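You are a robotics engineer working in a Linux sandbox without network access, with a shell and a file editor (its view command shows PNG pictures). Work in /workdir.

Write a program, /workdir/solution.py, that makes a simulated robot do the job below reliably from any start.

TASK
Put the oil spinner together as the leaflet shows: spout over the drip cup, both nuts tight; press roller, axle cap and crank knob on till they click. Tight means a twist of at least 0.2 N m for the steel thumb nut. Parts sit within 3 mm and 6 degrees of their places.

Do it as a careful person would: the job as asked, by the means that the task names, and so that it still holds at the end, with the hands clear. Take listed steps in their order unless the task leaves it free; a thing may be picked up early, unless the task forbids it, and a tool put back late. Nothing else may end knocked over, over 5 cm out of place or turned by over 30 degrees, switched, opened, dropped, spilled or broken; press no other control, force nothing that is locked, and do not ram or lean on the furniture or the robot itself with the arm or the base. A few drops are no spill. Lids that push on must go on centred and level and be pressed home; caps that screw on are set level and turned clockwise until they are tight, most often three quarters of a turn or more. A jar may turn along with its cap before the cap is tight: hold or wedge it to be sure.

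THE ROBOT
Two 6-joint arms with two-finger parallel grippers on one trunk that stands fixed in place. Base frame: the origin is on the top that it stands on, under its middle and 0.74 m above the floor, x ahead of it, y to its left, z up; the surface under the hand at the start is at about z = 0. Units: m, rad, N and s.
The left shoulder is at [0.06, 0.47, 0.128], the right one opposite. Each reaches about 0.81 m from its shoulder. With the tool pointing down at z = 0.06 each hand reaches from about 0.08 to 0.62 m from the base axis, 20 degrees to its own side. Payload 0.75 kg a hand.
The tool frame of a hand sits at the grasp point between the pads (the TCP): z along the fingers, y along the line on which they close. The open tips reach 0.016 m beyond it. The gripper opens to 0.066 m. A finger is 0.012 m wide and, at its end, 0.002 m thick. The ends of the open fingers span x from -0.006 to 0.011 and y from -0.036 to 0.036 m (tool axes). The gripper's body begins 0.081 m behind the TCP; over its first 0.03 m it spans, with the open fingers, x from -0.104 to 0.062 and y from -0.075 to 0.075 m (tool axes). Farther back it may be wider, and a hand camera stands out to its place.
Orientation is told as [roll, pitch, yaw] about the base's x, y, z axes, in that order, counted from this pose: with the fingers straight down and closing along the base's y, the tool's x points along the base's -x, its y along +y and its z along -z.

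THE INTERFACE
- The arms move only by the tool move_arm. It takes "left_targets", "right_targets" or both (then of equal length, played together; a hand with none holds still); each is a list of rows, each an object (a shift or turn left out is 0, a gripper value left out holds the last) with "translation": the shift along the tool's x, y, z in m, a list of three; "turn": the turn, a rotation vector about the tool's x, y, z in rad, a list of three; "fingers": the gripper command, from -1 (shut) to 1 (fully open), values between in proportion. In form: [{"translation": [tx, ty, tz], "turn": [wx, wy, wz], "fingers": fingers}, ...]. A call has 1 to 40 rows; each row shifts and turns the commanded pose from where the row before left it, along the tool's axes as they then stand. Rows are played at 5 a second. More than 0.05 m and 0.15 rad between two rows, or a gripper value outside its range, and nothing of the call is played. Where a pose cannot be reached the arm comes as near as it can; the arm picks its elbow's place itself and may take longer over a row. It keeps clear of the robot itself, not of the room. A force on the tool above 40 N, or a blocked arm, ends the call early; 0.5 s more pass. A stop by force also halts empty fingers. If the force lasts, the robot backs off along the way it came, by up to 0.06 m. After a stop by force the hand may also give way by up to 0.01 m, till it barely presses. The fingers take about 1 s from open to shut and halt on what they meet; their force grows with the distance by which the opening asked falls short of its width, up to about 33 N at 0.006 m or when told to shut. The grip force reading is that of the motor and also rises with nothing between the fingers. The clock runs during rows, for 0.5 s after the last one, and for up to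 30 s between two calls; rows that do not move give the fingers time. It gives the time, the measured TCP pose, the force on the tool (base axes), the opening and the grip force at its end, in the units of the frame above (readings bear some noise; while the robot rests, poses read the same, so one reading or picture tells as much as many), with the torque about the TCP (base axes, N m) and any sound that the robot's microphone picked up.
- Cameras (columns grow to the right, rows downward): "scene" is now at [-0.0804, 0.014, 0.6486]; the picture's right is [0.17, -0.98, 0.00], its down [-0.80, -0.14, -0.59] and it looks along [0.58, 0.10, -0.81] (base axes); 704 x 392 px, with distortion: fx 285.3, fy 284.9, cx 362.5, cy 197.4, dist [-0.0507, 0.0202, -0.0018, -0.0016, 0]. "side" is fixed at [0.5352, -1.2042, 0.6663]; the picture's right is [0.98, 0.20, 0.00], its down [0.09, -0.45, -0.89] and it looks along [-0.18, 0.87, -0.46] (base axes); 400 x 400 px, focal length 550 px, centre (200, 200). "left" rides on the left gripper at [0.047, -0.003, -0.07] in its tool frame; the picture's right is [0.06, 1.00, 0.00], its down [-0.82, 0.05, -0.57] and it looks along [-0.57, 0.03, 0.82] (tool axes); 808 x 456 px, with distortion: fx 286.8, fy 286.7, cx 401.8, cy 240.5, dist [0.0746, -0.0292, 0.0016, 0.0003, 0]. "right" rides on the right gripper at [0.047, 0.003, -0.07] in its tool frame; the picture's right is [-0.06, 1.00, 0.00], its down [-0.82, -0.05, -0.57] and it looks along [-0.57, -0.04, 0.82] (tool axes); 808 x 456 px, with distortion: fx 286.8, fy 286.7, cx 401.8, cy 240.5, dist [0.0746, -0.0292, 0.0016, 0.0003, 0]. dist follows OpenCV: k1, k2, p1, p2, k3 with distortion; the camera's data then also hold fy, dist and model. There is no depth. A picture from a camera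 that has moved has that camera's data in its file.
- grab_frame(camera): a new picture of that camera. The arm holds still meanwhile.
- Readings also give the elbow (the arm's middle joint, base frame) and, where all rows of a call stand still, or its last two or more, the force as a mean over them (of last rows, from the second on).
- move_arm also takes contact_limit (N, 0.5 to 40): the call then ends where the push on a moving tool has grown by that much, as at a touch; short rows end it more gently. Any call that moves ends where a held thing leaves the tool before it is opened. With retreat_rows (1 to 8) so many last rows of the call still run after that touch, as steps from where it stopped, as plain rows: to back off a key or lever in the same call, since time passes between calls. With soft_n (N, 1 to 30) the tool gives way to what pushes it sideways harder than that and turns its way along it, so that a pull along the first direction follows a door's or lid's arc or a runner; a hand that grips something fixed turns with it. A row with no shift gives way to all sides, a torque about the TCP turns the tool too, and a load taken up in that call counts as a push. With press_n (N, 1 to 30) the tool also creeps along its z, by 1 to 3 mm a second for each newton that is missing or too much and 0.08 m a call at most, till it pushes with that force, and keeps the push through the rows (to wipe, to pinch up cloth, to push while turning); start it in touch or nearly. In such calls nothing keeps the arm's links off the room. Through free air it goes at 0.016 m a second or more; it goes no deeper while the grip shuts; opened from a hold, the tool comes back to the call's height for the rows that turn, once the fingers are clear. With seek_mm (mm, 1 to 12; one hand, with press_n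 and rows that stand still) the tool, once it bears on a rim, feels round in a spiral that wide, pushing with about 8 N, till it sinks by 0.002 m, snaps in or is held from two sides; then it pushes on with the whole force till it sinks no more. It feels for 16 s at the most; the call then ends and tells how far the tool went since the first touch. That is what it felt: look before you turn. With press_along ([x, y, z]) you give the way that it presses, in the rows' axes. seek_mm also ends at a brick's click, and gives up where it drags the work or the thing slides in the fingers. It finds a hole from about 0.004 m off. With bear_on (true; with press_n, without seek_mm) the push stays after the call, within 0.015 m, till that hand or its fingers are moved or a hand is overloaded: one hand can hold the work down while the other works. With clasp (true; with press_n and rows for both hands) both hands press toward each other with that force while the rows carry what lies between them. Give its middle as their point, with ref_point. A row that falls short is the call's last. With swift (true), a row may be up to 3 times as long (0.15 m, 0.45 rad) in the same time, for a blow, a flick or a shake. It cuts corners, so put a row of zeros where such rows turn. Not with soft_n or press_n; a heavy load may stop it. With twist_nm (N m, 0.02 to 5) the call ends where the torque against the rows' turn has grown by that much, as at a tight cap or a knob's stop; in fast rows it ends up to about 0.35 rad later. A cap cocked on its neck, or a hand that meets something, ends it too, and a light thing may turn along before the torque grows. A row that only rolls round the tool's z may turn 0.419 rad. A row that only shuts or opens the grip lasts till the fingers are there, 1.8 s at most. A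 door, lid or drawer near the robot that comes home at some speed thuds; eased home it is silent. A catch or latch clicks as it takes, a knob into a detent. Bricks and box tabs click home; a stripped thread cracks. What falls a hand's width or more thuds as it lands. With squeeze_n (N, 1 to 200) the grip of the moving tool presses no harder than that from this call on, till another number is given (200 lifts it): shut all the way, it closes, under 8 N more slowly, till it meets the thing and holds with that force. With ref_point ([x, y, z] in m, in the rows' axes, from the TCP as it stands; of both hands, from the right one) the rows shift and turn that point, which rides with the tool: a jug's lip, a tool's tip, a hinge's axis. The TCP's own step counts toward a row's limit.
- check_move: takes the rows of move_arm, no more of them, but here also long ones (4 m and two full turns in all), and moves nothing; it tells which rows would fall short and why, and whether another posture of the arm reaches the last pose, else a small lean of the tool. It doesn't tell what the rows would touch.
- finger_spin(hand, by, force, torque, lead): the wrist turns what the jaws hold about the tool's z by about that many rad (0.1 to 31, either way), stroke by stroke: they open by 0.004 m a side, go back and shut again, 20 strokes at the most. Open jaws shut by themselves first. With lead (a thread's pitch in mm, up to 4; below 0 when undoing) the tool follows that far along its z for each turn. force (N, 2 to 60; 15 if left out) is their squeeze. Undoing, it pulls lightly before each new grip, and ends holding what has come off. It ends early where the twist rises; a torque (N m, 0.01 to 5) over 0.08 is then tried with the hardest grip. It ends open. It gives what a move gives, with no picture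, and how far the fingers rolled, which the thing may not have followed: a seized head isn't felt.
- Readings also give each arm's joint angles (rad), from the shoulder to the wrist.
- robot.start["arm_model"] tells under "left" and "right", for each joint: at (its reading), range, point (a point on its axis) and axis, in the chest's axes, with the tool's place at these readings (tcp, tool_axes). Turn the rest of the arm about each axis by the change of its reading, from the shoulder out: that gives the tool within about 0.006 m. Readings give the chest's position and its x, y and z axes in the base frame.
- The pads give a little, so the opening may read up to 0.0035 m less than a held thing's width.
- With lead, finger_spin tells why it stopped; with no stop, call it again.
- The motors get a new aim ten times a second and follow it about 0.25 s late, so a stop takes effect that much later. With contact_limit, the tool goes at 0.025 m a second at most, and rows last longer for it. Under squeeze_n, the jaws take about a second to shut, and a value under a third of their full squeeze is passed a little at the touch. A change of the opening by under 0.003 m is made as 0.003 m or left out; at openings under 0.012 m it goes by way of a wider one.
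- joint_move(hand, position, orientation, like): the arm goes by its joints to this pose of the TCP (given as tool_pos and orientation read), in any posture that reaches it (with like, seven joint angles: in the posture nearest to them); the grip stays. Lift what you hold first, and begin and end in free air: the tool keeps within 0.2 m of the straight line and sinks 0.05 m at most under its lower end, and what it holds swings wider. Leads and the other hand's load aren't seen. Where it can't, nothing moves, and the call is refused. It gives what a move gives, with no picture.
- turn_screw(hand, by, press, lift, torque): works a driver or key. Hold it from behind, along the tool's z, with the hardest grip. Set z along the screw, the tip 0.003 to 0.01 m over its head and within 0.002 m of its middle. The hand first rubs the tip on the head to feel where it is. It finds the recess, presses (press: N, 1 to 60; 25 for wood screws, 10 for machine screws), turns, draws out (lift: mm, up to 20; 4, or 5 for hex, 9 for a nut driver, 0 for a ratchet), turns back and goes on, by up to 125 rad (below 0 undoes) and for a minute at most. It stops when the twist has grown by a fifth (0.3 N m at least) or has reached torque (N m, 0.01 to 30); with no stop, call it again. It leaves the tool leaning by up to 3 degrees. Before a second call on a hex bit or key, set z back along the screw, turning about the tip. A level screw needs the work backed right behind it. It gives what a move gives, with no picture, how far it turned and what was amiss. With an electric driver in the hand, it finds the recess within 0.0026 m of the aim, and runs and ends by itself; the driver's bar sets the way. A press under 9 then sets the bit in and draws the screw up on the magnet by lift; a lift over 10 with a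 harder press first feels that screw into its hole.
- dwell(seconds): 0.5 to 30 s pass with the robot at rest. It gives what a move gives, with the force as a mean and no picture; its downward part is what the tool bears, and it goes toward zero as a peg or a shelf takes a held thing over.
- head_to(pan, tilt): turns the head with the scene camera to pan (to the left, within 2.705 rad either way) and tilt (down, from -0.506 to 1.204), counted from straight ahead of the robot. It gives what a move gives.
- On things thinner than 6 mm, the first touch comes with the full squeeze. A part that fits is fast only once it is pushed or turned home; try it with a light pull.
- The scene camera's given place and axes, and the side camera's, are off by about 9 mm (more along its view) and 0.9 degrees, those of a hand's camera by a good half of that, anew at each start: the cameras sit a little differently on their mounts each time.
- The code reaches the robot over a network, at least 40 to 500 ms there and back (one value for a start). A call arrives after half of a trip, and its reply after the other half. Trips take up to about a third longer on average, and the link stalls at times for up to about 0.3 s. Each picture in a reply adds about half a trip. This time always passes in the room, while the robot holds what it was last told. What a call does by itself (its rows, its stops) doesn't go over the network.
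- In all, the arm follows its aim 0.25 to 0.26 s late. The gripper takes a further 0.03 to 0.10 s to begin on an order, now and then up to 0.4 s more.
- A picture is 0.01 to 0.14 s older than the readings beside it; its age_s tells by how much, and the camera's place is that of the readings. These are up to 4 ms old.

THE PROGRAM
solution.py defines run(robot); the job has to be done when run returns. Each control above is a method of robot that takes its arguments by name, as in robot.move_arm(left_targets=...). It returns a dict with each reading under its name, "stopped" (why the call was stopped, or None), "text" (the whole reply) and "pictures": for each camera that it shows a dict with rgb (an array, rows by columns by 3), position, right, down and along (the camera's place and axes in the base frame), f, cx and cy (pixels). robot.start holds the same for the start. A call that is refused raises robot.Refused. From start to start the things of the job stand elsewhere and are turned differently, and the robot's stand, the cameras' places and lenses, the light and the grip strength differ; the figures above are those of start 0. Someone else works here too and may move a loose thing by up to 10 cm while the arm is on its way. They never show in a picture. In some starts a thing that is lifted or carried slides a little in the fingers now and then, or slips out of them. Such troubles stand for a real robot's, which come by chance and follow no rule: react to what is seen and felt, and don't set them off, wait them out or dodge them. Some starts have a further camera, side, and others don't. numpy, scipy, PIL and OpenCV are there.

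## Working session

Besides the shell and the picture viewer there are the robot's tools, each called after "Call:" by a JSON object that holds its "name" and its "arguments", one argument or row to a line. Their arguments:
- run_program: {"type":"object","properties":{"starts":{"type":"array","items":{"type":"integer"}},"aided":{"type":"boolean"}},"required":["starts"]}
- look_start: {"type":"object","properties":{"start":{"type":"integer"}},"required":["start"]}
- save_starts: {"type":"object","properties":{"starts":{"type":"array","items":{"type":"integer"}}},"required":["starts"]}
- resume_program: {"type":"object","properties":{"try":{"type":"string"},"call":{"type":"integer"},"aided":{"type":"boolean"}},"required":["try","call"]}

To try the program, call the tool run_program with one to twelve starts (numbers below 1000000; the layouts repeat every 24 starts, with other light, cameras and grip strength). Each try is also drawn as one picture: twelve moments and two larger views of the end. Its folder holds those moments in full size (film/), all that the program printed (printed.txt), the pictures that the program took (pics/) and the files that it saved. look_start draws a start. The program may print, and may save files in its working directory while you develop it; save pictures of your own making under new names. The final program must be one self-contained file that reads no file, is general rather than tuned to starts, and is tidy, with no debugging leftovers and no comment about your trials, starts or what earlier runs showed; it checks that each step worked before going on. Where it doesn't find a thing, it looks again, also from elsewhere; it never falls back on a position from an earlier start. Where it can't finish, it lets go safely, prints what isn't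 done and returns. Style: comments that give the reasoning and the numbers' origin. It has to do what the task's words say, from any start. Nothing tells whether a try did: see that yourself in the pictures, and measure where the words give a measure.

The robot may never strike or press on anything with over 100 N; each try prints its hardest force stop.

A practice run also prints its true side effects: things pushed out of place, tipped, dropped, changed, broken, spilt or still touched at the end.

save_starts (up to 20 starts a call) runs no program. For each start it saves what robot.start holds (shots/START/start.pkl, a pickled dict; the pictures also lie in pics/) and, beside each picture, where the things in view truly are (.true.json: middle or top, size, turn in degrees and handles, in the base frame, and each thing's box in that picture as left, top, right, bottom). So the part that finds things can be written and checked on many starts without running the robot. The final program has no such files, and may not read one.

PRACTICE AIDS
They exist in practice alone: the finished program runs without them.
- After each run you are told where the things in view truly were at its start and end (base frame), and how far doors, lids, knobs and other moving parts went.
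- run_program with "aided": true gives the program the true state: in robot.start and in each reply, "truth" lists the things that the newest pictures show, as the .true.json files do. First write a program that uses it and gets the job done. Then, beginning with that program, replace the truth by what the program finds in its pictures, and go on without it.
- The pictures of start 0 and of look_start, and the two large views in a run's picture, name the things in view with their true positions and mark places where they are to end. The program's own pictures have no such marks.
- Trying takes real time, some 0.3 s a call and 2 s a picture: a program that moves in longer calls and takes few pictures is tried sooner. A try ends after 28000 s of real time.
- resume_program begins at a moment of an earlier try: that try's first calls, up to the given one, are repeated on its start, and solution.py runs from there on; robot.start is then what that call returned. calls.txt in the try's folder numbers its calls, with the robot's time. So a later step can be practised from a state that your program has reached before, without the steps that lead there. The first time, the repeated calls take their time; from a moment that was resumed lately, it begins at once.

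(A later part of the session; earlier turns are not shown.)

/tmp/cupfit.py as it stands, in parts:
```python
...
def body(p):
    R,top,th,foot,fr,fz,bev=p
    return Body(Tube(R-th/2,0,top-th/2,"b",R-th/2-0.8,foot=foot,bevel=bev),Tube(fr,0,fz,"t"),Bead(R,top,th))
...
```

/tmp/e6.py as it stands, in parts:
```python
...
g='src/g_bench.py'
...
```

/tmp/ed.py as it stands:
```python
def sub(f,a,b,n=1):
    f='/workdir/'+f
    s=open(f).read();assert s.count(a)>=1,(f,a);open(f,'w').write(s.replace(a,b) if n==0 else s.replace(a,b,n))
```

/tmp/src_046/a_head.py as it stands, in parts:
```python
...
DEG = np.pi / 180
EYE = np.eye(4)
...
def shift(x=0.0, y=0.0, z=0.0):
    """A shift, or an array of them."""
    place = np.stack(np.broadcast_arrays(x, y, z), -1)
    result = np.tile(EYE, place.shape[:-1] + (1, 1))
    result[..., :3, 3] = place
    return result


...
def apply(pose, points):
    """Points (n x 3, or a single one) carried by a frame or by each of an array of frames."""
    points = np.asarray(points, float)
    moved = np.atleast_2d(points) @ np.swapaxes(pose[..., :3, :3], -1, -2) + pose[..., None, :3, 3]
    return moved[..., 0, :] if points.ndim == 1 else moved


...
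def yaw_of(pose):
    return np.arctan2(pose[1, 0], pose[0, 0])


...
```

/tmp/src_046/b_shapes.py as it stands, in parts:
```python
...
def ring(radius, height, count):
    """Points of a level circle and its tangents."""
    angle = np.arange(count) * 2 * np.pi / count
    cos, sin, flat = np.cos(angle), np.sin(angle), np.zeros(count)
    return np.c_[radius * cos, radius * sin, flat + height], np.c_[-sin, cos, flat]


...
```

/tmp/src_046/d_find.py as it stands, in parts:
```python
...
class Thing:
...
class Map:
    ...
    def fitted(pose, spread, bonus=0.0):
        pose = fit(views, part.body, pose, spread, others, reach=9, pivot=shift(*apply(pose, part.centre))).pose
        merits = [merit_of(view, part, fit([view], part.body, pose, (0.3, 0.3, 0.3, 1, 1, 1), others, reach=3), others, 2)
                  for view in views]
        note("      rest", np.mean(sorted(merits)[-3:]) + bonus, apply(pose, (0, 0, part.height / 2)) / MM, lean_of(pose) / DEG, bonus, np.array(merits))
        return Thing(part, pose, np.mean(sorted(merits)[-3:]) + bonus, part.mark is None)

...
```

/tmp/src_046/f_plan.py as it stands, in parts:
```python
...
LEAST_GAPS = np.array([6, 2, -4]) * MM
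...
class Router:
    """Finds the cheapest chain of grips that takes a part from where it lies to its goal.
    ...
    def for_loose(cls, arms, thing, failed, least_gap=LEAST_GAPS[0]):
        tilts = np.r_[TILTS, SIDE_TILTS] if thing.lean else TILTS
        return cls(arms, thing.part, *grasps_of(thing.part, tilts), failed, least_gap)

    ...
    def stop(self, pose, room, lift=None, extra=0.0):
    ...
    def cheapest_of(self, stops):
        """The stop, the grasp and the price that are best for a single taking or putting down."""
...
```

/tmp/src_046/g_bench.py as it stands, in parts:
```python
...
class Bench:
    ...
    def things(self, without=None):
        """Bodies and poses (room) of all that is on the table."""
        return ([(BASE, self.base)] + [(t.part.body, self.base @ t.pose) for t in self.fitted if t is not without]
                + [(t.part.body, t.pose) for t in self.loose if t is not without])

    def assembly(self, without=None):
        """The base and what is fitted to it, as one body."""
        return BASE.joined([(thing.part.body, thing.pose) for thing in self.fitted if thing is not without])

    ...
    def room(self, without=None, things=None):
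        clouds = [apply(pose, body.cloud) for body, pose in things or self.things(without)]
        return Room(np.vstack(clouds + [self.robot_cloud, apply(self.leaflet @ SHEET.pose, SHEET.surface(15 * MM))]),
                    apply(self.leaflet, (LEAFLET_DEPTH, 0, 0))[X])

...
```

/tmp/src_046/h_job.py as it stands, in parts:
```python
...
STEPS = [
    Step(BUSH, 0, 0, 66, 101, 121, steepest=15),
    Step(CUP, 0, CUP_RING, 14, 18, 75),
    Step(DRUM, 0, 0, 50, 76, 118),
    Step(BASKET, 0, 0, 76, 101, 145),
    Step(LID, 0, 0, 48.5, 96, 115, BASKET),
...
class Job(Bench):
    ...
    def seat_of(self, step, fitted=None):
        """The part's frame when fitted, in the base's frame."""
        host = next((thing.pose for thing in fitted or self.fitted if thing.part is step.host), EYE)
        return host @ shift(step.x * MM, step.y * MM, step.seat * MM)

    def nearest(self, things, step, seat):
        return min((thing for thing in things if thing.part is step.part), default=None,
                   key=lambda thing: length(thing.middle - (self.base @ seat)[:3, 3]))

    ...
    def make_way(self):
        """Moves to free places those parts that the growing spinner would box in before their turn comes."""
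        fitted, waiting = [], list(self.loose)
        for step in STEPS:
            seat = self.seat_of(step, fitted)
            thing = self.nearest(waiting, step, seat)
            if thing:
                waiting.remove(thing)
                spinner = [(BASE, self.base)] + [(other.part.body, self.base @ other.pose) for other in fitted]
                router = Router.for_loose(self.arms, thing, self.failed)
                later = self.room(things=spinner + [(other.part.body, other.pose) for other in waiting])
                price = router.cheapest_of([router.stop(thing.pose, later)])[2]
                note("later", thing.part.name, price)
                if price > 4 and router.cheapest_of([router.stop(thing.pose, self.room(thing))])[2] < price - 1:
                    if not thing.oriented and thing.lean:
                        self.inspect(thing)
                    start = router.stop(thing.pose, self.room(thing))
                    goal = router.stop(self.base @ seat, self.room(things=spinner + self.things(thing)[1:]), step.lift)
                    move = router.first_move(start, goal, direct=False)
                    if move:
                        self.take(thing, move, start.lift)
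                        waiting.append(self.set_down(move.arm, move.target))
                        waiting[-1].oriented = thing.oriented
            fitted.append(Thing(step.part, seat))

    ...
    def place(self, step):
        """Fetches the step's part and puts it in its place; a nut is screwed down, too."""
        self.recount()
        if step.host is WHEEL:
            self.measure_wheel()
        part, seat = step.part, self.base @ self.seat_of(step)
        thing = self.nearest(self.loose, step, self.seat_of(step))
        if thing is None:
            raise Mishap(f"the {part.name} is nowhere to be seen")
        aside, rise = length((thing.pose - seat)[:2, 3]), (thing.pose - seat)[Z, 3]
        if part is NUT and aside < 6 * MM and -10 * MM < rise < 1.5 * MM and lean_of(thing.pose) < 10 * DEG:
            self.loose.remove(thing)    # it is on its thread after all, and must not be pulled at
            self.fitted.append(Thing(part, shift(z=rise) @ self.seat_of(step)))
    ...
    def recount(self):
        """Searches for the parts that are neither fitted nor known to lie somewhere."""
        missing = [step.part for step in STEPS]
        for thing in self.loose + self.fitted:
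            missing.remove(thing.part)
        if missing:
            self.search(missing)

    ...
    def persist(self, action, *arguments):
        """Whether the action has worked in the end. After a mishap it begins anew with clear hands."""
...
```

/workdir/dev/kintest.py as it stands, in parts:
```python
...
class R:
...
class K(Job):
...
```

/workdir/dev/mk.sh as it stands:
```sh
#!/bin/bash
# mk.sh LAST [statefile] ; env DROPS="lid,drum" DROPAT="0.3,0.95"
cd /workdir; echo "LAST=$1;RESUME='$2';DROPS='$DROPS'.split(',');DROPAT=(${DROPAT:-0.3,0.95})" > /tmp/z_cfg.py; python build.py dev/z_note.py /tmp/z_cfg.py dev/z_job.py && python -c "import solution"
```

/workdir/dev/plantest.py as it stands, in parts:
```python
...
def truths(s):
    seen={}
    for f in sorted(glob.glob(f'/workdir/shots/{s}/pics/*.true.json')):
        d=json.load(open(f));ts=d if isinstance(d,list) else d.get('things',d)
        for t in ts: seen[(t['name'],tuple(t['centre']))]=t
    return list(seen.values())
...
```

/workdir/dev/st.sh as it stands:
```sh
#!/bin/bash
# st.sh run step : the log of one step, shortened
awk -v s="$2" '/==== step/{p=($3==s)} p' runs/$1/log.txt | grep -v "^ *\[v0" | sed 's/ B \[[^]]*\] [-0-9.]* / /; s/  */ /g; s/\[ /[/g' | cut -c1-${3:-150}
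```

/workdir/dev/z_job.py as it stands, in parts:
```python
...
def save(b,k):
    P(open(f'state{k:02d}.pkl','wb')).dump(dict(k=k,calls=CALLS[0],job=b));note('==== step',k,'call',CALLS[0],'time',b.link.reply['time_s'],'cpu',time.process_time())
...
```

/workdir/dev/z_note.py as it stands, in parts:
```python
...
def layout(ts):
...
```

```bash
cd /workdir && sed -n 1,60p src/d_find.py
```

```text
# ---------------------------------------------------------------- finding things

# The bounds of each colour's tint (see View.tint), from pictures of the parts in many lights.
COLOURS = {"green": [(-1.2, -0.6, -0.5), (0.3, -0.15, -0.08)], "blue": [(-1.2, -0.6, 0.15), (0.3, -0.1, 0.8)],
           "red": [(-1.2, 0.68, -0.35), (0.3, 1.6, 0.1)], "orange": [(-1.2, 0.33, -1.2), (0.3, 0.75, -0.25)],
           "tan": [(-0.7, 0.08, -0.5), (0.6, 0.32, -0.14)], "yellow": [(-1.4, 0.05, -3), (0.3, 0.4, -0.5)],
           "black": [(-3, -0.06, -0.06), (-0.55, 0.06, 0.06)], "white": [(0, -0.05, -0.08), (0.9, 0.06, 0.05)],
           "steel": [(-0.65, -0.05, -0.05), (0.4, 0.05, 0.05)]}

# The table is mapped from straight above, at the heights where the parts have their top edges.
CELL = 2 * MM
MAP_X, MAP_Y = np.arange(-0.02, 0.72, CELL), np.arange(-0.62, 0.68, CELL)
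MAP_LEVELS = np.array([12, 26, 42, 80]) * MM
CONVINCING = 0.3    # the merit from which a thing counts as seen
CERTAIN = 0.55      # and the one that shadows and other things do not reach
FALL_RANGE = 0.13   # how far from under the hand a fallen part is looked for in every pose
LENIENT = 3.5       # how much more the colour of a thing that is expected may differ: shadows and reflections


@dataclass(eq=False)
class Thing:
    part: Part
    pose: np.ndarray         # in the room while it is loose, in the tool's frame while held, else in the base's
    merit: float = 1.0       # how well the pictures bear it out, from 0 to 1
    oriented: bool = True    # false until its mark has been seen
    sure: bool = False       # whether it has been found again, beyond doubt, where a near view had missed it

    @property
    def middle(self):
        return apply(self.pose, (0, 0, self.part.height / 2))

    @property
    def lean(self):
        return round(lean_of(self.pose) / LYING) * LYING

    @property
    def askew(self):
        """Whether it leans on something, so that its lean is only roughly known."""
        return abs(lean_of(self.pose) - self.lean) > 1.5 * DEG

    @property
    def bottom(self):
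        return apply(self.pose, self.part.body.cloud)[:, Z].min()


def likeness(tint, colour, slack=1.0):
    low, high = np.float32(COLOURS[colour])
    beyond = np.maximum(np.maximum((low - tint) / np.float32([slack, 1, 1]), tint - high), 0)    # shadows darken
    return np.exp(-((beyond / np.float32([0.15, 0.05, 0.05]) / slack) ** 2).sum(-1))


class Map:
    """The views' tints, projected onto one level and blended; near and steep views count most."""

    def __init__(self, views, level, screen=None):
        points = np.column_stack(grid(MAP_X[::4], MAP_Y[::4], [level]))
        fine = np.stack(np.meshgrid(np.arange(len(MAP_Y)) / 4, np.arange(len(MAP_X)) / 4), -1).astype(np.float32)
        total, weights = 0, 1e-3
        for view in views:
            eye, local = view.pose[:3, 3], apply(inv(view.pose), points)
```

Call:
{"name": "save_starts", "arguments": {
  "starts": [12,13,14,15,16,17,18,19,20,21,22,23]
}}

```text
shots/12: start.pkl, pics/000_scene.true.json, pics/000_right.true.json, pics/000_left.true.json, pics/000_side.true.json
shots/13: start.pkl, pics/000_scene.true.json, pics/000_right.true.json, pics/000_left.true.json, pics/000_side.true.json
shots/14: start.pkl, pics/000_scene.true.json, pics/000_right.true.json, pics/000_left.true.json, pics/000_side.true.json
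shots/15: start.pkl, pics/000_scene.true.json, pics/000_right.true.json, pics/000_left.true.json, pics/000_side.true.json
shots/16: start.pkl, pics/000_scene.true.json, pics/000_right.true.json, pics/000_left.true.json, pics/000_side.true.json
shots/17: start.pkl, pics/000_scene.true.json, pics/000_right.true.json, pics/000_left.true.json, pics/000_side.true.json
shots/18: start.pkl, pics/000_scene.true.json, pics/000_right.true.json, pics/000_left.true.json, pics/000_side.true.json
shots/19: start.pkl, pics/000_scene.true.json, pics/000_right.true.json, pics/000_left.true.json, pics/000_side.true.json
shots/20: start.pkl, pics/000_scene.true.json, pics/000_right.true.json, pics/000_left.true.json, pics/000_side.true.json
shots/21: start.pkl, pics/000_scene.true.json, pics/000_right.true.json, pics/000_left.true.json, pics/000_side.true.json
shots/22: start.pkl, pics/000_scene.true.json, pics/000_right.true.json, pics/000_left.true.json, pics/000_side.true.json
shots/23: start.pkl, pics/000_scene.true.json, pics/000_right.true.json, pics/000_left.true.json, pics/000_side.true.json
```

```bash
cd /workdir && dev/mk.sh 14 && cat > dev/boxed.py <<'EOF'
"""How often a moved part has no grip: python dev/boxed.py first last"""
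import sys
A,B=int(sys.argv[1]),int(sys.argv[2]);sys.argv=['x']
exec(open('/workdir/dev/kintest.py').read().split("if __name__")[0])
S.note=lambda *a:None;S.print=lambda *a:None;S.ATTEMPTS=2
def price(b,t,things=None):
    r=Router.for_loose(b.arms,t,[],LEAST_GAPS[-1])
    return r.cheapest_of([r.stop(t.pose,b.room(t,things))])[2]
for s in range(A,B):
    b=K(R(s));b.base,b.leaflet,b.loose=layout(truths(s));b.head=EYE;t0=time.time()
    if b.base is None or b.leaflet is None: print(s,'incomplete');continue
    b.persist(b.make_way);g=np.random.default_rng(s);out=[];n=0
    for step in STEPS:
        t=b.nearest(b.loose,step,b.seat_of(step))
        if t:
            tree=cKDTree(b.room(t).points[:,:2][b.room(t).points[:,2]<0.1]);p0=t.pose;k=0
            for _ in range(300):
                d=g.uniform(0.03,0.1);a=g.uniform(0,6.3);p=shift(d*np.cos(a),d*np.sin(a))@p0
                cl=apply(p,t.part.body.cloud)
                if tree.query(cl[:,:2])[0].min()>0.015 and cl[:,0].max()<b.leaflet[0,3]+0.17:
                    t.pose=p;c=price(b,t);k+=1;n+=1
                    if c>20:
                        rest=b.things(t)[1+len(b.fitted):]
                        alt=min(price(b,t,rest+[(b.assembly(),shift(*o)@b.base)]) for o in ring(0.035,0,8)[0])
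                        out.append(f'{t.part.name.split()[-1]}@{p[0,3]:.2f},{p[1,3]:.2f}:{c:.0f}->{alt:.0f}')
                    if k==16: break
            b.loose.remove(t)
        b.fitted.append(Thing(step.part,b.seat_of(step)))
    print(s,f'{time.time()-t0:.0f}s',n,np.round(b.base[:2,3],2),round(yaw_of(b.base)/DEG),'leaf',np.round(b.leaflet[:2,3],2),b.txt,out,flush=True)
EOF
(python dev/boxed.py 0 12 > /tmp/box_a.txt 2>&1 &) ; timeout 570 python dev/boxed.py 12 24 > /tmp/box_b.txt 2>&1; cat /tmp/box_a.txt /tmp/box_b.txt
```

```text
0 50s 224 [0.37 0.03] -88 leaf [ 0.54 -0.01]  nut:r22 []
1 60s 224 [0.29 0.  ] -90 leaf [ 0.54 -0.01]  []
2 45s 224 [0.38 0.05] -90 leaf [ 0.54 -0.01]  []
3 96s 224 [ 0.38 -0.05] -90 leaf [ 0.54 -0.11]  ['sleeve@0.11,-0.43:inf->inf', 'sleeve@0.10,-0.42:inf->inf', 'roller@0.48,-0.05:inf->6', 'roller@0.49,-0.05:inf->6', 'roller@0.48,-0.08:25->4', 'roller@0.51,-0.07:23->3', 'knob@0.08,0.44:inf->inf']
4 43s 224 [0.28 0.05] -90 leaf [ 0.44 -0.01]  knob:l-0 ['cup@0.04,-0.42:inf->inf']
5 50s 224 [0.26 0.07] -20 leaf [ 0.53 -0.01]  ['nut@0.12,-0.46:inf->inf', 'cap@0.04,-0.39:inf->inf', 'cap@0.11,-0.40:inf->inf', 'cap@0.12,-0.42:inf->inf']
6 64s 224 [0.38 0.03] -88 leaf [ 0.54 -0.01]  slee:l30 ['knob@0.66,0.31:inf->inf', 'knob@0.68,0.28:inf->inf', 'knob@0.66,0.32:35->35', 'knob@0.67,0.32:inf->inf']
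7 64s 224 [0.25 0.03] 90 leaf [ 0.54 -0.01]  []
8 60s 224 [0.38 0.03] -89 leaf [ 0.54 -0.01]  roll:r15 []
12 59s 224 [ 0.37 -0.02] -90 leaf [ 0.53 -0.08]  knob:l10 []
13 40s 224 [0.42 0.06] -84 leaf [ 0.52 -0.03]  []
14 44s 224 [0.29 0.09] -1 leaf [ 0.49 -0.06]  ['sleeve@0.12,-0.44:inf->inf', 'sleeve@0.13,-0.45:inf->inf', 'sleeve@0.13,-0.45:inf->inf', 'sleeve@0.14,-0.46:inf->inf', 'sleeve@0.11,-0.46:inf->inf']
15 49s 224 [0.3 0. ] -123 leaf [ 0.54 -0.01]  []
16 69s 224 [0.32 0.05] -90 leaf [ 0.49 -0.01]  []
17 51s 224 [0.35 0.06] -82 leaf [ 0.53 -0.04]  nut:l22 ['cap@0.08,-0.39:inf->inf']
18 61s 224 [0.32 0.05] -90 leaf [0.46 0.02]  roll:l22 ['cap@0.08,-0.42:inf->inf', 'cap@0.11,-0.43:inf->inf', 'knob@0.17,0.39:inf->inf', 'knob@0.05,0.41:inf->inf', 'knob@0.05,0.41:inf->inf', 'knob@0.08,0.42:inf->inf', 'knob@0.07,0.42:inf->inf']
19 49s 224 [0.43 0.06] -85 leaf [ 0.54 -0.01]  ['nut@0.64,-0.19:inf->inf']
20 64s 224 [ 0.37 -0.04] -86 leaf [ 0.54 -0.11]  []
21 59s 224 [0.29 0.1 ] 9 leaf [ 0.47 -0.02]  ['sleeve@0.11,-0.43:inf->inf']
```

```bash
cd /workdir && cat /tmp/box_a.txt /tmp/box_b.txt | grep -E "^(9|10|11|22|23) "; python - <<'EOF'
from PIL import Image
fs=['02_120s','03_204s','04_324s','05_502s']
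ims=[Image.open(f'/workdir/runs/047_start18/film/{f}.png') for f in fs]
print(ims[0].size)
w,h=ims[0].size
out=Image.new('RGB',(4*400,400))
for k,im in enumerate(ims): out.paste(im.crop((int(w*.38),int(h*.33),int(w*.38)+int(w*.25),int(h*.33)+int(w*.25))).resize((400,400),Image.LANCZOS),(400*k,0))
out.save('/tmp/m18.png')
EOF
sed -n 95,135p runs/047_start18/calls.txt | cut -c1-160
```

```text
9 48s 224 [0.44 0.07] -82 leaf [ 0.54 -0.01]  []
(640, 400)
95 223.3 s grab_frame
96 227.5 s move_arm
97 231.4 s move_arm
98 231.7 s grab_frame
99 235.9 s move_arm
100 236.2 s grab_frame
101 238.4 s move_arm
102 238.7 s grab_frame
103 240.3 s move_arm
104 240.7 s grab_frame
105 242.9 s move_arm
106 248.4 s move_arm
107 248.7 s grab_frame
108 250.6 s move_arm
109 250.9 s grab_frame
110 253.1 s move_arm
111 255.3 s move_arm
112 257.1 s move_arm
113 258.9 s move_arm
114 260.9 s move_arm
115 262.9 s move_arm
116 264.9 s move_arm
117 266.5 s move_arm
118 268.3 s move_arm
119 269.9 s move_arm
120 271.8 s move_arm
121 273.6 s move_arm
122 275.6 s move_arm
123 277.4 s move_arm
124 278.7 s move_arm
125 280.5 s move_arm
126 280.8 s grab_frame
127 286.6 s move_arm
128 286.9 s grab_frame
129 289.1 s move_arm
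130 289.4 s grab_frame
131 290.9 s move_arm
132 292.9 s move_arm
133 293.2 s grab_frame
134 295.5 s move_arm
135 302.2 s move_arm
```

View /tmp/m18.png

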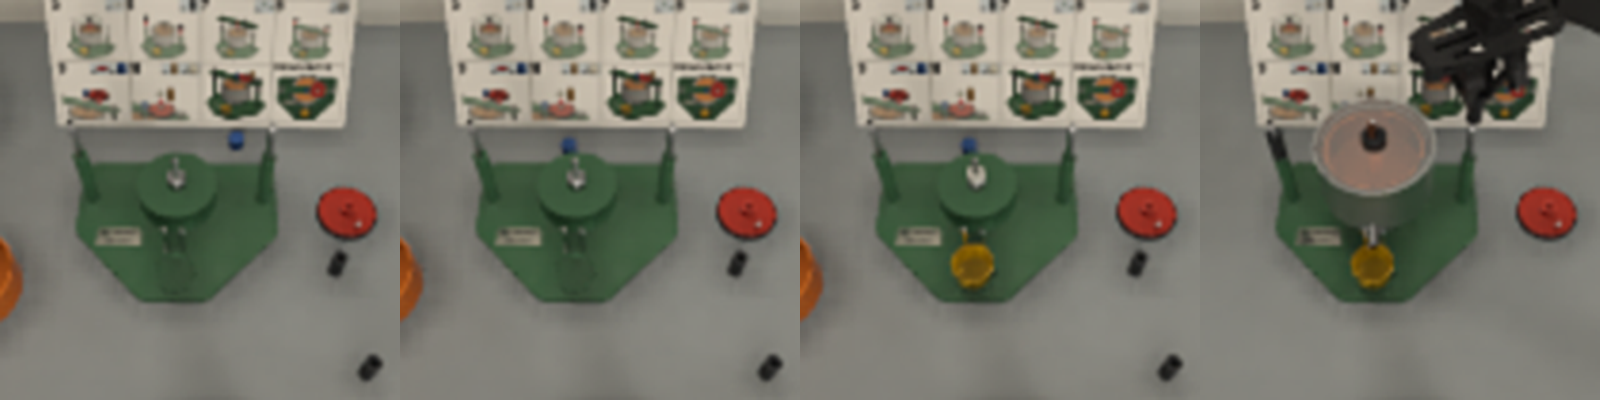

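```bash
cd /workdir && python - <<'EOF'
import sys
sys.path.insert(0,'/tmp')
from ed import sub
sub('src/h_job.py','''        fitted, waiting = [], list(self.loose)
''','''        self.recount()
        fitted, waiting = [], list(self.loose)
''')
EOF
pkill -f boxed.py; dev/mk.sh 14
```

```text
(no output)
```

Call:
{"name": "run_program", "arguments": {
  "starts": [18,60,61,62,63,64],
  "aided": true
}}

```text
start 18: the program ran to its end; ended at 1541 s after 727 calls; force stops 0; side effects: none; picture: runs/049_start18/film.png
truly, at the start (base frame, m): spinner base middle [0.284, 0.05, 0.084], turned -90.0 degrees; drip cup middle [0.389, -0.44, 0.014], turned -60.0 degrees; bearing bush middle [0.268, -0.334, 0.005], turned 95.0 degrees; spinner drum middle [0.484, 0.417, 0.04], turned -177.0 degrees; spinner basket middle [0.2, 0.293, 0.048], turned 178.0 degrees; spinner lid middle [0.295, 0.445, 0.011], turned -90.0 degrees; spacer sleeve middle [0.228, -0.149, 0.02], turned 89.0 degrees; spacer sleeve middle [0.101, -0.17, 0.02], turned -145.0 degrees; bridge bar middle [0.472, -0.336, 0.021], turned 173.0 degrees; hand wheel middle [0.31, -0.172, 0.013], turned -162.0 degrees; steel thumb nut middle [0.003, -0.111, 0.007], turned 0.0 degrees; steel thumb nut middle [0.015, -0.308, 0.007], turned -170.0 degrees; drive roller middle [0.428, -0.028, 0.009], turned -93.0 degrees; axle cap middle [0.134, -0.349, 0.007], turned 44.0 degrees; crank knob middle [0.107, 0.362, 0.009], turned 66.0 degrees; oil spinner leaflet middle [0.555, 0.023, 0.133], turned -90.0 degrees
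truly, at the end (base frame, m): spinner base middle [0.285, 0.05, 0.084], turned -90.0 degrees; drip cup middle [0.218, 0.05, 0.028], turned -60.0 degrees; bearing bush middle [0.326, 0.05, 0.071], turned 164.0 degrees; spinner drum middle [0.312, 0.05, 0.09], turned -89.0 degrees; spinner basket middle [0.325, 0.051, 0.124], turned 161.0 degrees; spinner lid middle [0.326, 0.05, 0.135], turned -124.0 degrees; spacer sleeve middle [0.325, 0.162, 0.128], turned 105.0 degrees; spacer sleeve middle [0.325, -0.062, 0.128], turned 168.0 degrees; bridge bar middle [0.326, 0.051, 0.168], turned -90.0 degrees; hand wheel middle [0.326, -0.001, 0.17], turned -91.0 degrees; steel thumb nut middle [0.325, 0.162, 0.165], turned -147.0 degrees; steel thumb nut middle [0.326, -0.062, 0.165], turned -92.0 degrees; drive roller middle [0.325, 0.051, 0.168], turned 41.0 degrees; axle cap middle [0.326, -0.001, 0.187], turned -91.0 degrees; crank knob middle [0.107, 0.362, 0.009], turned 66.0 degrees; oil spinner leaflet middle [0.555, 0.023, 0.133], turned -90.0 degrees
Trouble: stopped in row 5 (left hand): the held thing left the tool; the commanded pose is now the measured one.
Trouble: the drive roller has turned in the fingers.
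Trouble: no grip takes the crank knob to its place.
Trouble: no grip takes the crank knob to its place.
Trouble: no grip takes the crank knob to its place.
Trouble: no grip takes the crank knob to its place.
Trouble: no grip takes the crank knob to its place.
Trouble: no grip takes the crank knob to its place.
Trouble: no grip takes the crank knob to its place.
Trouble: no grip takes the crank knob to its place.
Trouble: no grip takes the crank knob to its place.
Trouble: no grip takes the crank knob to its place.
Trouble: no grip takes the crank knob to its place.
Trouble: no grip takes the crank knob to its place.
Traceback (most recent call last):
  File "solution.py", line 2693, in run
    assert b.persist(b.do,STEPS[k])
           ~~~~~~~~~^^^^^^^^^^^^^^^
AssertionError

start 60: the program ran to its end; ended at 858 s after 484 calls; force stops 0; side effects: none; picture: runs/049_start60/film.png
truly, at the start (base frame, m): spinner base middle [0.327, -0.021, 0.084], turned -90.0 degrees; drip cup middle [0.228, -0.493, 0.014], turned 154.0 degrees; bearing bush middle [0.292, -0.344, 0.005], turned -85.0 degrees; spinner drum middle [0.495, 0.265, 0.04], turned -176.0 degrees; spinner basket middle [0.29, 0.243, 0.048], turned -86.0 degrees; spinner lid middle [0.293, 0.417, 0.011], turned 78.0 degrees; spacer sleeve middle [0.298, -0.264, 0.02], turned -100.0 degrees; spacer sleeve middle [0.197, -0.278, 0.02], turned -42.0 degrees; bridge bar middle [0.479, -0.279, 0.021], turned -95.0 degrees; hand wheel middle [0.052, -0.278, 0.013], turned -98.0 degrees; steel thumb nut middle [0.152, -0.012, 0.007], turned 45.0 degrees; steel thumb nut middle [0.401, -0.249, 0.007], turned 103.0 degrees; drive roller middle [0.412, -0.349, 0.009], turned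 20.0 degrees; axle cap middle [0.291, -0.193, 0.007], turned -166.0 degrees; crank knob middle [0.468, 0.057, 0.009], turned -80.0 degrees; oil spinner leaflet middle [0.623, -0.076, 0.133], turned -89.0 degrees
truly, at the end (base frame, m): spinner base middle [0.327, -0.021, 0.084], turned -91.0 degrees; drip cup middle [0.26, -0.02, 0.028], turned -43.0 degrees; bearing bush middle [0.368, -0.021, 0.071], turned -56.0 degrees; spinner drum middle [0.356, -0.022, 0.09], turned -90.0 degrees; spinner basket middle [0.368, -0.022, 0.124], turned -101.0 degrees; spinner lid middle [0.368, -0.022, 0.135], turned 31.0 degrees; spacer sleeve middle [0.369, 0.091, 0.128], turned -176.0 degrees; spacer sleeve middle [0.367, -0.134, 0.128], turned -73.0 degrees; bridge bar middle [0.367, -0.022, 0.168], turned -90.0 degrees; hand wheel middle [0.367, -0.073, 0.17], turned -90.0 degrees; steel thumb nut middle [0.369, 0.091, 0.165], turned -140.0 degrees; steel thumb nut middle [0.367, -0.133, 0.165], turned -89.0 degrees; drive roller middle [0.368, -0.022, 0.168], turned 110.0 degrees; axle cap middle [0.367, -0.074, 0.187], turned 163.0 degrees; crank knob middle [0.367, -0.102, 0.187], turned 104.0 degrees

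start 61: the program ran to its end; ended at 1150 s after 617 calls; force stops 0; side effects: none; picture: runs/049_start61/film.png
truly, at the start (base frame, m): spinner base middle [0.375, 0.056, 0.084], turned -84.0 degrees; drip cup middle [0.108, -0.184, 0.014], turned -5.0 degrees; bearing bush middle [0.208, -0.086, 0.005], turned -130.0 degrees; spinner drum middle [0.564, 0.333, 0.04], turned 112.0 degrees; spinner basket middle [0.326, 0.278, 0.048], turned -89.0 degrees; spinner lid middle [0.266, 0.452, 0.011], turned 92.0 degrees; spacer sleeve middle [0.273, -0.226, 0.02], turned -68.0 degrees; spacer sleeve middle [0.259, -0.141, 0.02], turned 33.0 degrees; bridge bar middle [0.411, -0.24, 0.021], turned -89.0 degrees; hand wheel middle [0.298, -0.421, 0.013], turned -166.0 degrees; steel thumb nut middle [0.164, -0.276, 0.007], turned -135.0 degrees; steel thumb nut middle [0.594, -0.299, 0.007], turned 87.0 degrees; drive roller middle [0.098, -0.313, 0.009], turned -16.0 degrees; axle cap middle [0.48, -0.412, 0.007], turned 6.0 degrees; crank knob middle [0.386, 0.463, 0.009], turned -135.0 degrees; oil spinner leaflet middle [0.619, -0.032, 0.133], turned -92.0 degrees
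truly, at the end (base frame, m): spinner base middle [0.374, 0.052, 0.084], turned -87.0 degrees; drip cup middle [0.306, 0.047, 0.028], turned -61.0 degrees; bearing bush middle [0.416, 0.054, 0.071], turned -125.0 degrees; spinner drum middle [0.403, 0.053, 0.09], turned -86.0 degrees; spinner basket middle [0.414, 0.054, 0.124], turned -115.0 degrees; spinner lid middle [0.415, 0.054, 0.135], turned 142.0 degrees; spacer sleeve middle [0.421, -0.058, 0.128], turned -78.0 degrees; spacer sleeve middle [0.408, 0.166, 0.128], turned 66.0 degrees; bridge bar middle [0.414, 0.054, 0.168], turned -87.0 degrees; hand wheel middle [0.417, 0.003, 0.17], turned -88.0 degrees; steel thumb nut middle [0.409, 0.166, 0.165], turned 41.0 degrees; steel thumb nut middle [0.421, -0.058, 0.165], turned 96.0 degrees; drive roller middle [0.415, 0.054, 0.168], turned -177.0 degrees; axle cap middle [0.417, 0.003, 0.187], turned 39.0 degrees; crank knob middle [0.418, -0.026, 0.187], turned 91.0 degrees
Trouble: the drum is no longer where it was.

start 62: the program ran to its end; ended at 1439 s after 623 calls; force stops 0; side effects: none; picture: runs/049_start62/film.png
truly, at the start (base frame, m): spinner base middle [0.29, 0.045, 0.084], turned -1.0 degrees; drip cup middle [0.137, -0.222, 0.014], turned 128.0 degrees; bearing bush middle [0.089, -0.297, 0.005], turned 61.0 degrees; spinner drum middle [0.522, 0.375, 0.04], turned -175.0 degrees; spinner basket middle [0.064, 0.196, 0.048], turned -149.0 degrees; spinner lid middle [0.23, 0.475, 0.011], turned -38.0 degrees; spacer sleeve middle [0.175, -0.385, 0.02], turned 63.0 degrees; spacer sleeve middle [0.212, -0.338, 0.02], turned 80.0 degrees; bridge bar middle [0.447, -0.302, 0.021], turned -92.0 degrees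; hand wheel middle [0.272, -0.257, 0.013], turned -70.0 degrees; steel thumb nut middle [0.217, -0.123, 0.007], turned 117.0 degrees; steel thumb nut middle [0.475, -0.483, 0.007], turned 21.0 degrees; drive roller middle [0.419, -0.1, 0.009], turned 36.0 degrees; axle cap middle [0.247, -0.514, 0.007], turned -50.0 degrees; crank knob middle [0.381, 0.285, 0.009], turned -57.0 degrees; oil spinner leaflet middle [0.584, -0.06, 0.133], turned -90.0 degrees
truly, at the end (base frame, m): spinner base middle [0.29, 0.047, 0.084], turned 0.0 degrees; drip cup middle [0.29, -0.02, 0.028], turned 143.0 degrees; bearing bush middle [0.29, 0.088, 0.071], turned -105.0 degrees; spinner drum middle [0.29, 0.074, 0.09], turned 0.0 degrees; spinner basket middle [0.29, 0.088, 0.124], turned -119.0 degrees; spinner lid middle [0.29, 0.087, 0.135], turned -89.0 degrees; spacer sleeve middle [0.402, 0.088, 0.128], turned -43.0 degrees; spacer sleeve middle [0.178, 0.088, 0.128], turned -138.0 degrees; bridge bar middle [0.29, 0.087, 0.168], turned 0.0 degrees; hand wheel middle [0.341, 0.087, 0.17], turned -2.0 degrees; steel thumb nut middle [0.178, 0.088, 0.165], turned 138.0 degrees; steel thumb nut middle [0.402, 0.088, 0.165], turned 155.0 degrees; drive roller middle [0.29, 0.088, 0.168], turned 80.0 degrees; axle cap middle [0.341, 0.087, 0.187], turned 136.0 degrees; crank knob middle [0.37, 0.086, 0.187], turned -164.0 degrees
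Trouble: the lid has turned in the fingers.
Trouble: the thumb nut is no longer where it was.

start 63: the program ran to its end; ended at 1152 s after 553 calls; force stops 0; side effects: none; picture: runs/049_start63/film.png
truly, at the start (base frame, m): spinner base middle [0.261, 0.026, 0.084], turned -123.0 degrees; drip cup middle [0.076, -0.269, 0.014], turned -172.0 degrees; bearing bush middle [0.229, -0.189, 0.005], turned 43.0 degrees; spinner drum middle [0.471, 0.323, 0.04], turned -165.0 degrees; spinner basket middle [0.296, 0.269, 0.048], turned -90.0 degrees; spinner lid middle [0.375, 0.535, 0.011], turned 155.0 degrees; spacer sleeve middle [0.255, -0.24, 0.02], turned 85.0 degrees; spacer sleeve middle [0.501, -0.328, 0.02], turned 66.0 degrees; bridge bar middle [0.497, -0.14, 0.021], turned -91.0 degrees; hand wheel middle [0.373, -0.218, 0.013], turned 77.0 degrees; steel thumb nut middle [0.522, -0.441, 0.007], turned -146.0 degrees; steel thumb nut middle [0.291, -0.328, 0.007], turned -26.0 degrees; drive roller middle [0.356, -0.356, 0.009], turned 92.0 degrees; axle cap middle [0.206, -0.283, 0.007], turned -69.0 degrees; crank knob middle [0.15, 0.317, 0.009], turned 112.0 degrees; oil spinner leaflet middle [0.634, -0.01, 0.133], turned -90.0 degrees
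truly, at the end (base frame, m): spinner base middle [0.262, 0.027, 0.084], turned -123.0 degrees; drip cup middle [0.205, 0.062, 0.028], turned 66.0 degrees; bearing bush middle [0.297, 0.004, 0.071], turned -65.0 degrees; spinner drum middle [0.286, 0.011, 0.09], turned -122.0 degrees; spinner basket middle [0.296, 0.004, 0.124], turned -109.0 degrees; spinner lid middle [0.297, 0.003, 0.135], turned 73.0 degrees; spacer sleeve middle [0.357, 0.099, 0.128], turned 171.0 degrees; spacer sleeve middle [0.236, -0.089, 0.128], turned 103.0 degrees; bridge bar middle [0.296, 0.003, 0.168], turned -123.0 degrees; hand wheel middle [0.269, -0.04, 0.17], turned -118.0 degrees; steel thumb nut middle [0.236, -0.09, 0.165], turned 67.0 degrees; steel thumb nut middle [0.357, 0.099, 0.165], turned -148.0 degrees; drive roller middle [0.296, 0.004, 0.168], turned 133.0 degrees; axle cap middle [0.269, -0.04, 0.187], turned -43.0 degrees; crank knob middle [0.255, -0.065, 0.187], turned 105.0 degrees

start 64: the program ran to its end; ended at 1156 s after 603 calls; force stops 0; side effects: none; picture: runs/049_start64/film.png
truly, at the start (base frame, m): spinner base middle [0.284, 0.05, 0.084], turned -90.0 degrees; drip cup middle [0.29, -0.442, 0.014], turned -78.0 degrees; bearing bush middle [0.137, -0.004, 0.005], turned -153.0 degrees; spinner drum middle [0.495, 0.319, 0.04], turned 3.0 degrees; spinner basket middle [0.059, 0.155, 0.048], turned 106.0 degrees; spinner lid middle [0.261, 0.45, 0.011], turned 123.0 degrees; spacer sleeve middle [0.056, -0.168, 0.02], turned -139.0 degrees; spacer sleeve middle [0.25, -0.311, 0.02], turned 114.0 degrees; bridge bar middle [0.432, -0.255, 0.021], turned -87.0 degrees; hand wheel middle [0.335, -0.149, 0.013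], turned 88.0 degrees; steel thumb nut middle [0.135, -0.085, 0.007], turned 165.0 degrees; steel thumb nut middle [0.238, -0.244, 0.007], turned 76.0 degrees; drive roller middle [0.358, -0.318, 0.009], turned -60.0 degrees; axle cap middle [0.141, -0.265, 0.007], turned -119.0 degrees; crank knob middle [0.427, 0.506, 0.009], turned -6.0 degrees; oil spinner leaflet middle [0.584, -0.01, 0.133], turned -90.0 degrees
truly, at the end (base frame, m): spinner base middle [0.284, 0.05, 0.084], turned -90.0 degrees; drip cup middle [0.217, 0.05, 0.028], turned -78.0 degrees; spinner drum middle [0.313, 0.05, 0.09], turned -90.0 degrees; spinner basket middle [0.325, 0.05, 0.124], turned 135.0 degrees; spinner lid middle [0.326, 0.051, 0.135], turned 92.0 degrees; spacer sleeve middle [0.326, 0.162, 0.128], turned -47.0 degrees; spacer sleeve middle [0.324, -0.062, 0.128], turned 100.0 degrees; bridge bar middle [0.326, 0.051, 0.168], turned -91.0 degrees; hand wheel middle [0.325, 0.0, 0.17], turned -90.0 degrees; steel thumb nut middle [0.326, 0.162, 0.165], turned 26.0 degrees; steel thumb nut middle [0.325, -0.062, 0.165], turned -138.0 degrees; drive roller middle [0.325, 0.05, 0.168], turned -16.0 degrees; axle cap middle [0.326, -0.001, 0.187], turned -135.0 degrees; crank knob middle [0.325, -0.029, 0.187], turned 90.0 degrees
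```

```bash
cd /workdir; dev/st.sh 049_start18 13 220 | grep -v "^ rest" | head -60; grep -n "later\|found crank\|====" runs/049_start18/log.txt | head -50
```

```text
==== step 13 call 612 time 1262.30 cpu 113.06
orient hand wheel [0.66] 0.25
wheel True [-0. 0. -0.16 0.31 -0.01 -0.91]
measure crank knob 0.88 [-0.41 -1.43 -0.02]
 hole [1. 0.]
orient crank knob [1.] 0.00
MISHAP no grip takes the crank knob to its place 
spot 0.66 0.66
base 0.69 452 [-0.15 0.15 -0.19 -0.2 ] 0.51
orient hand wheel [0.68] 0.35
wheel True [-0. 0. -1.22 0.04 0.14 -0.88]
MISHAP no grip takes the crank knob to its place 
spot 0.66 0.66
base 0.65 453 [-0.06 0.44 0.13 -0.2 ] 0.50
orient hand wheel [0.73] 0.39
wheel True [-0. -0. -0.09 0.07 0.19 -0.9 ]
MISHAP no grip takes the crank knob to its place 
spot 0.66 0.66
base 0.66 450 [-0.1 -0.07 -0.1 -0.22] 0.31
orient hand wheel [0.67] 0.38
wheel True [-0. -0. 0.23 -0.18 0.35 -0.82]
MISHAP no grip takes the crank knob to its place 
spot 0.66 0.66
base 0.66 446 [-0.09 0.17 -0.01 -0.23] 0.25
orient hand wheel [0.66] 0.36
wheel True [-0. 0. -0.02 -0.05 0.26 -0.76]
MISHAP no grip takes the crank knob to its place 
spot 0.65 0.65
base 0.57 444 [-0.03 -0.02 -0.05 -0.42] 0.11
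orient hand wheel [0.65] 0.33
wheel True [-0. 0. 0.04 0.09 0.38 -0.76]
MISHAP no grip takes the crank knob to its place 
spot 0.66 0.66
base 0.68 452 [-0.09 0.18 -0.24 -0.33] 0.45
orient hand wheel [0.72] 0.36
wheel True [-0. -0. -0.41 -0.16 0.38 -0.79]
MISHAP no grip takes the crank knob to its place 
spot 0.65 0.65
base 0.59 448 [-0. 0.13 -0.03 -0.32] 0.13
orient hand wheel [0.7] 0.32
wheel True [0. 0. -0.03 0.08 0.23 -0.83]
MISHAP no grip takes the crank knob to its place 
spot 0.65 0.65
base 0.63 456 [0.01 0.23 -0.03 -0.28] 0.24
orient hand wheel [0.74] 0.35
wheel True [-0. 0. 0.23 0.17 0.41 -0.79]
MISHAP no grip takes the crank knob to its place 
spot 0.66 0.66
base 0.63 447 [-0.09 -0.16 -0.14 -0.34] 0.35
orient hand wheel [0.74] 0.40
wheel True [-0. 0. 1.51 0.34 0.09 -1.02]
MISHAP no grip takes the crank knob to its place 
spot 0.65 0.65
base 0.63 458 [-0.13 -0.03 -0.03 -0.2 ] 0.28
orient hand wheel [0.71] 0.33
wheel True [-0. 0. -0.33 0.11 0.39 -0.71]
MISHAP no grip takes the crank knob to its place 
spot 0.65 0.65
base 0.64 455 [-0.17 -0.07 0.15 -0.28] 0.48
orient hand wheel [0.65] 0.30
56:found crank knob 0.59 [0.11 0.36 0.01] 1.57
60:later bearing bush 0.00
61:later drip cup 0.00
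62:later drum 0.00
63:later basket 0.00
64:later lid 0.00
65:later spacer sleeve 0.01
66:later spacer sleeve 0.00
67:later bridge bar 0.02
68:later thumb nut 1.20
69:later thumb nut 0.88
70:later hand wheel 0.34
71:later drive roller inf
86:later axle cap 2.25
87:later crank knob inf
88:==== step 0 call 82 time 194.20 cpu 41.73
119:==== step 1 call 102 time 229.30 cpu 43.09
150:==== step 2 call 119 time 261.40 cpu 45.08
193:==== step 3 call 146 time 317.40 cpu 53.59
287:==== step 4 call 200 time 443.00 cpu 79.50
326:==== step 5 call 223 time 482.90 cpu 84.12
357:==== step 6 call 242 time 515.00 cpu 86.05
394:==== step 7 call 260 time 546.70 cpu 87.91
429:==== step 8 call 283 time 585.30 cpu 90.16
497:==== step 9 call 371 time 821.90 cpu 96.56
584:==== step 10 call 474 time 1034.30 cpu 100.62
621:==== step 11 call 499 time 1073.90 cpu 102.97
723:==== step 12 call 578 time 1208.30 cpu 110.13
776:==== step 13 call 612 time 1262.30 cpu 113.06
```

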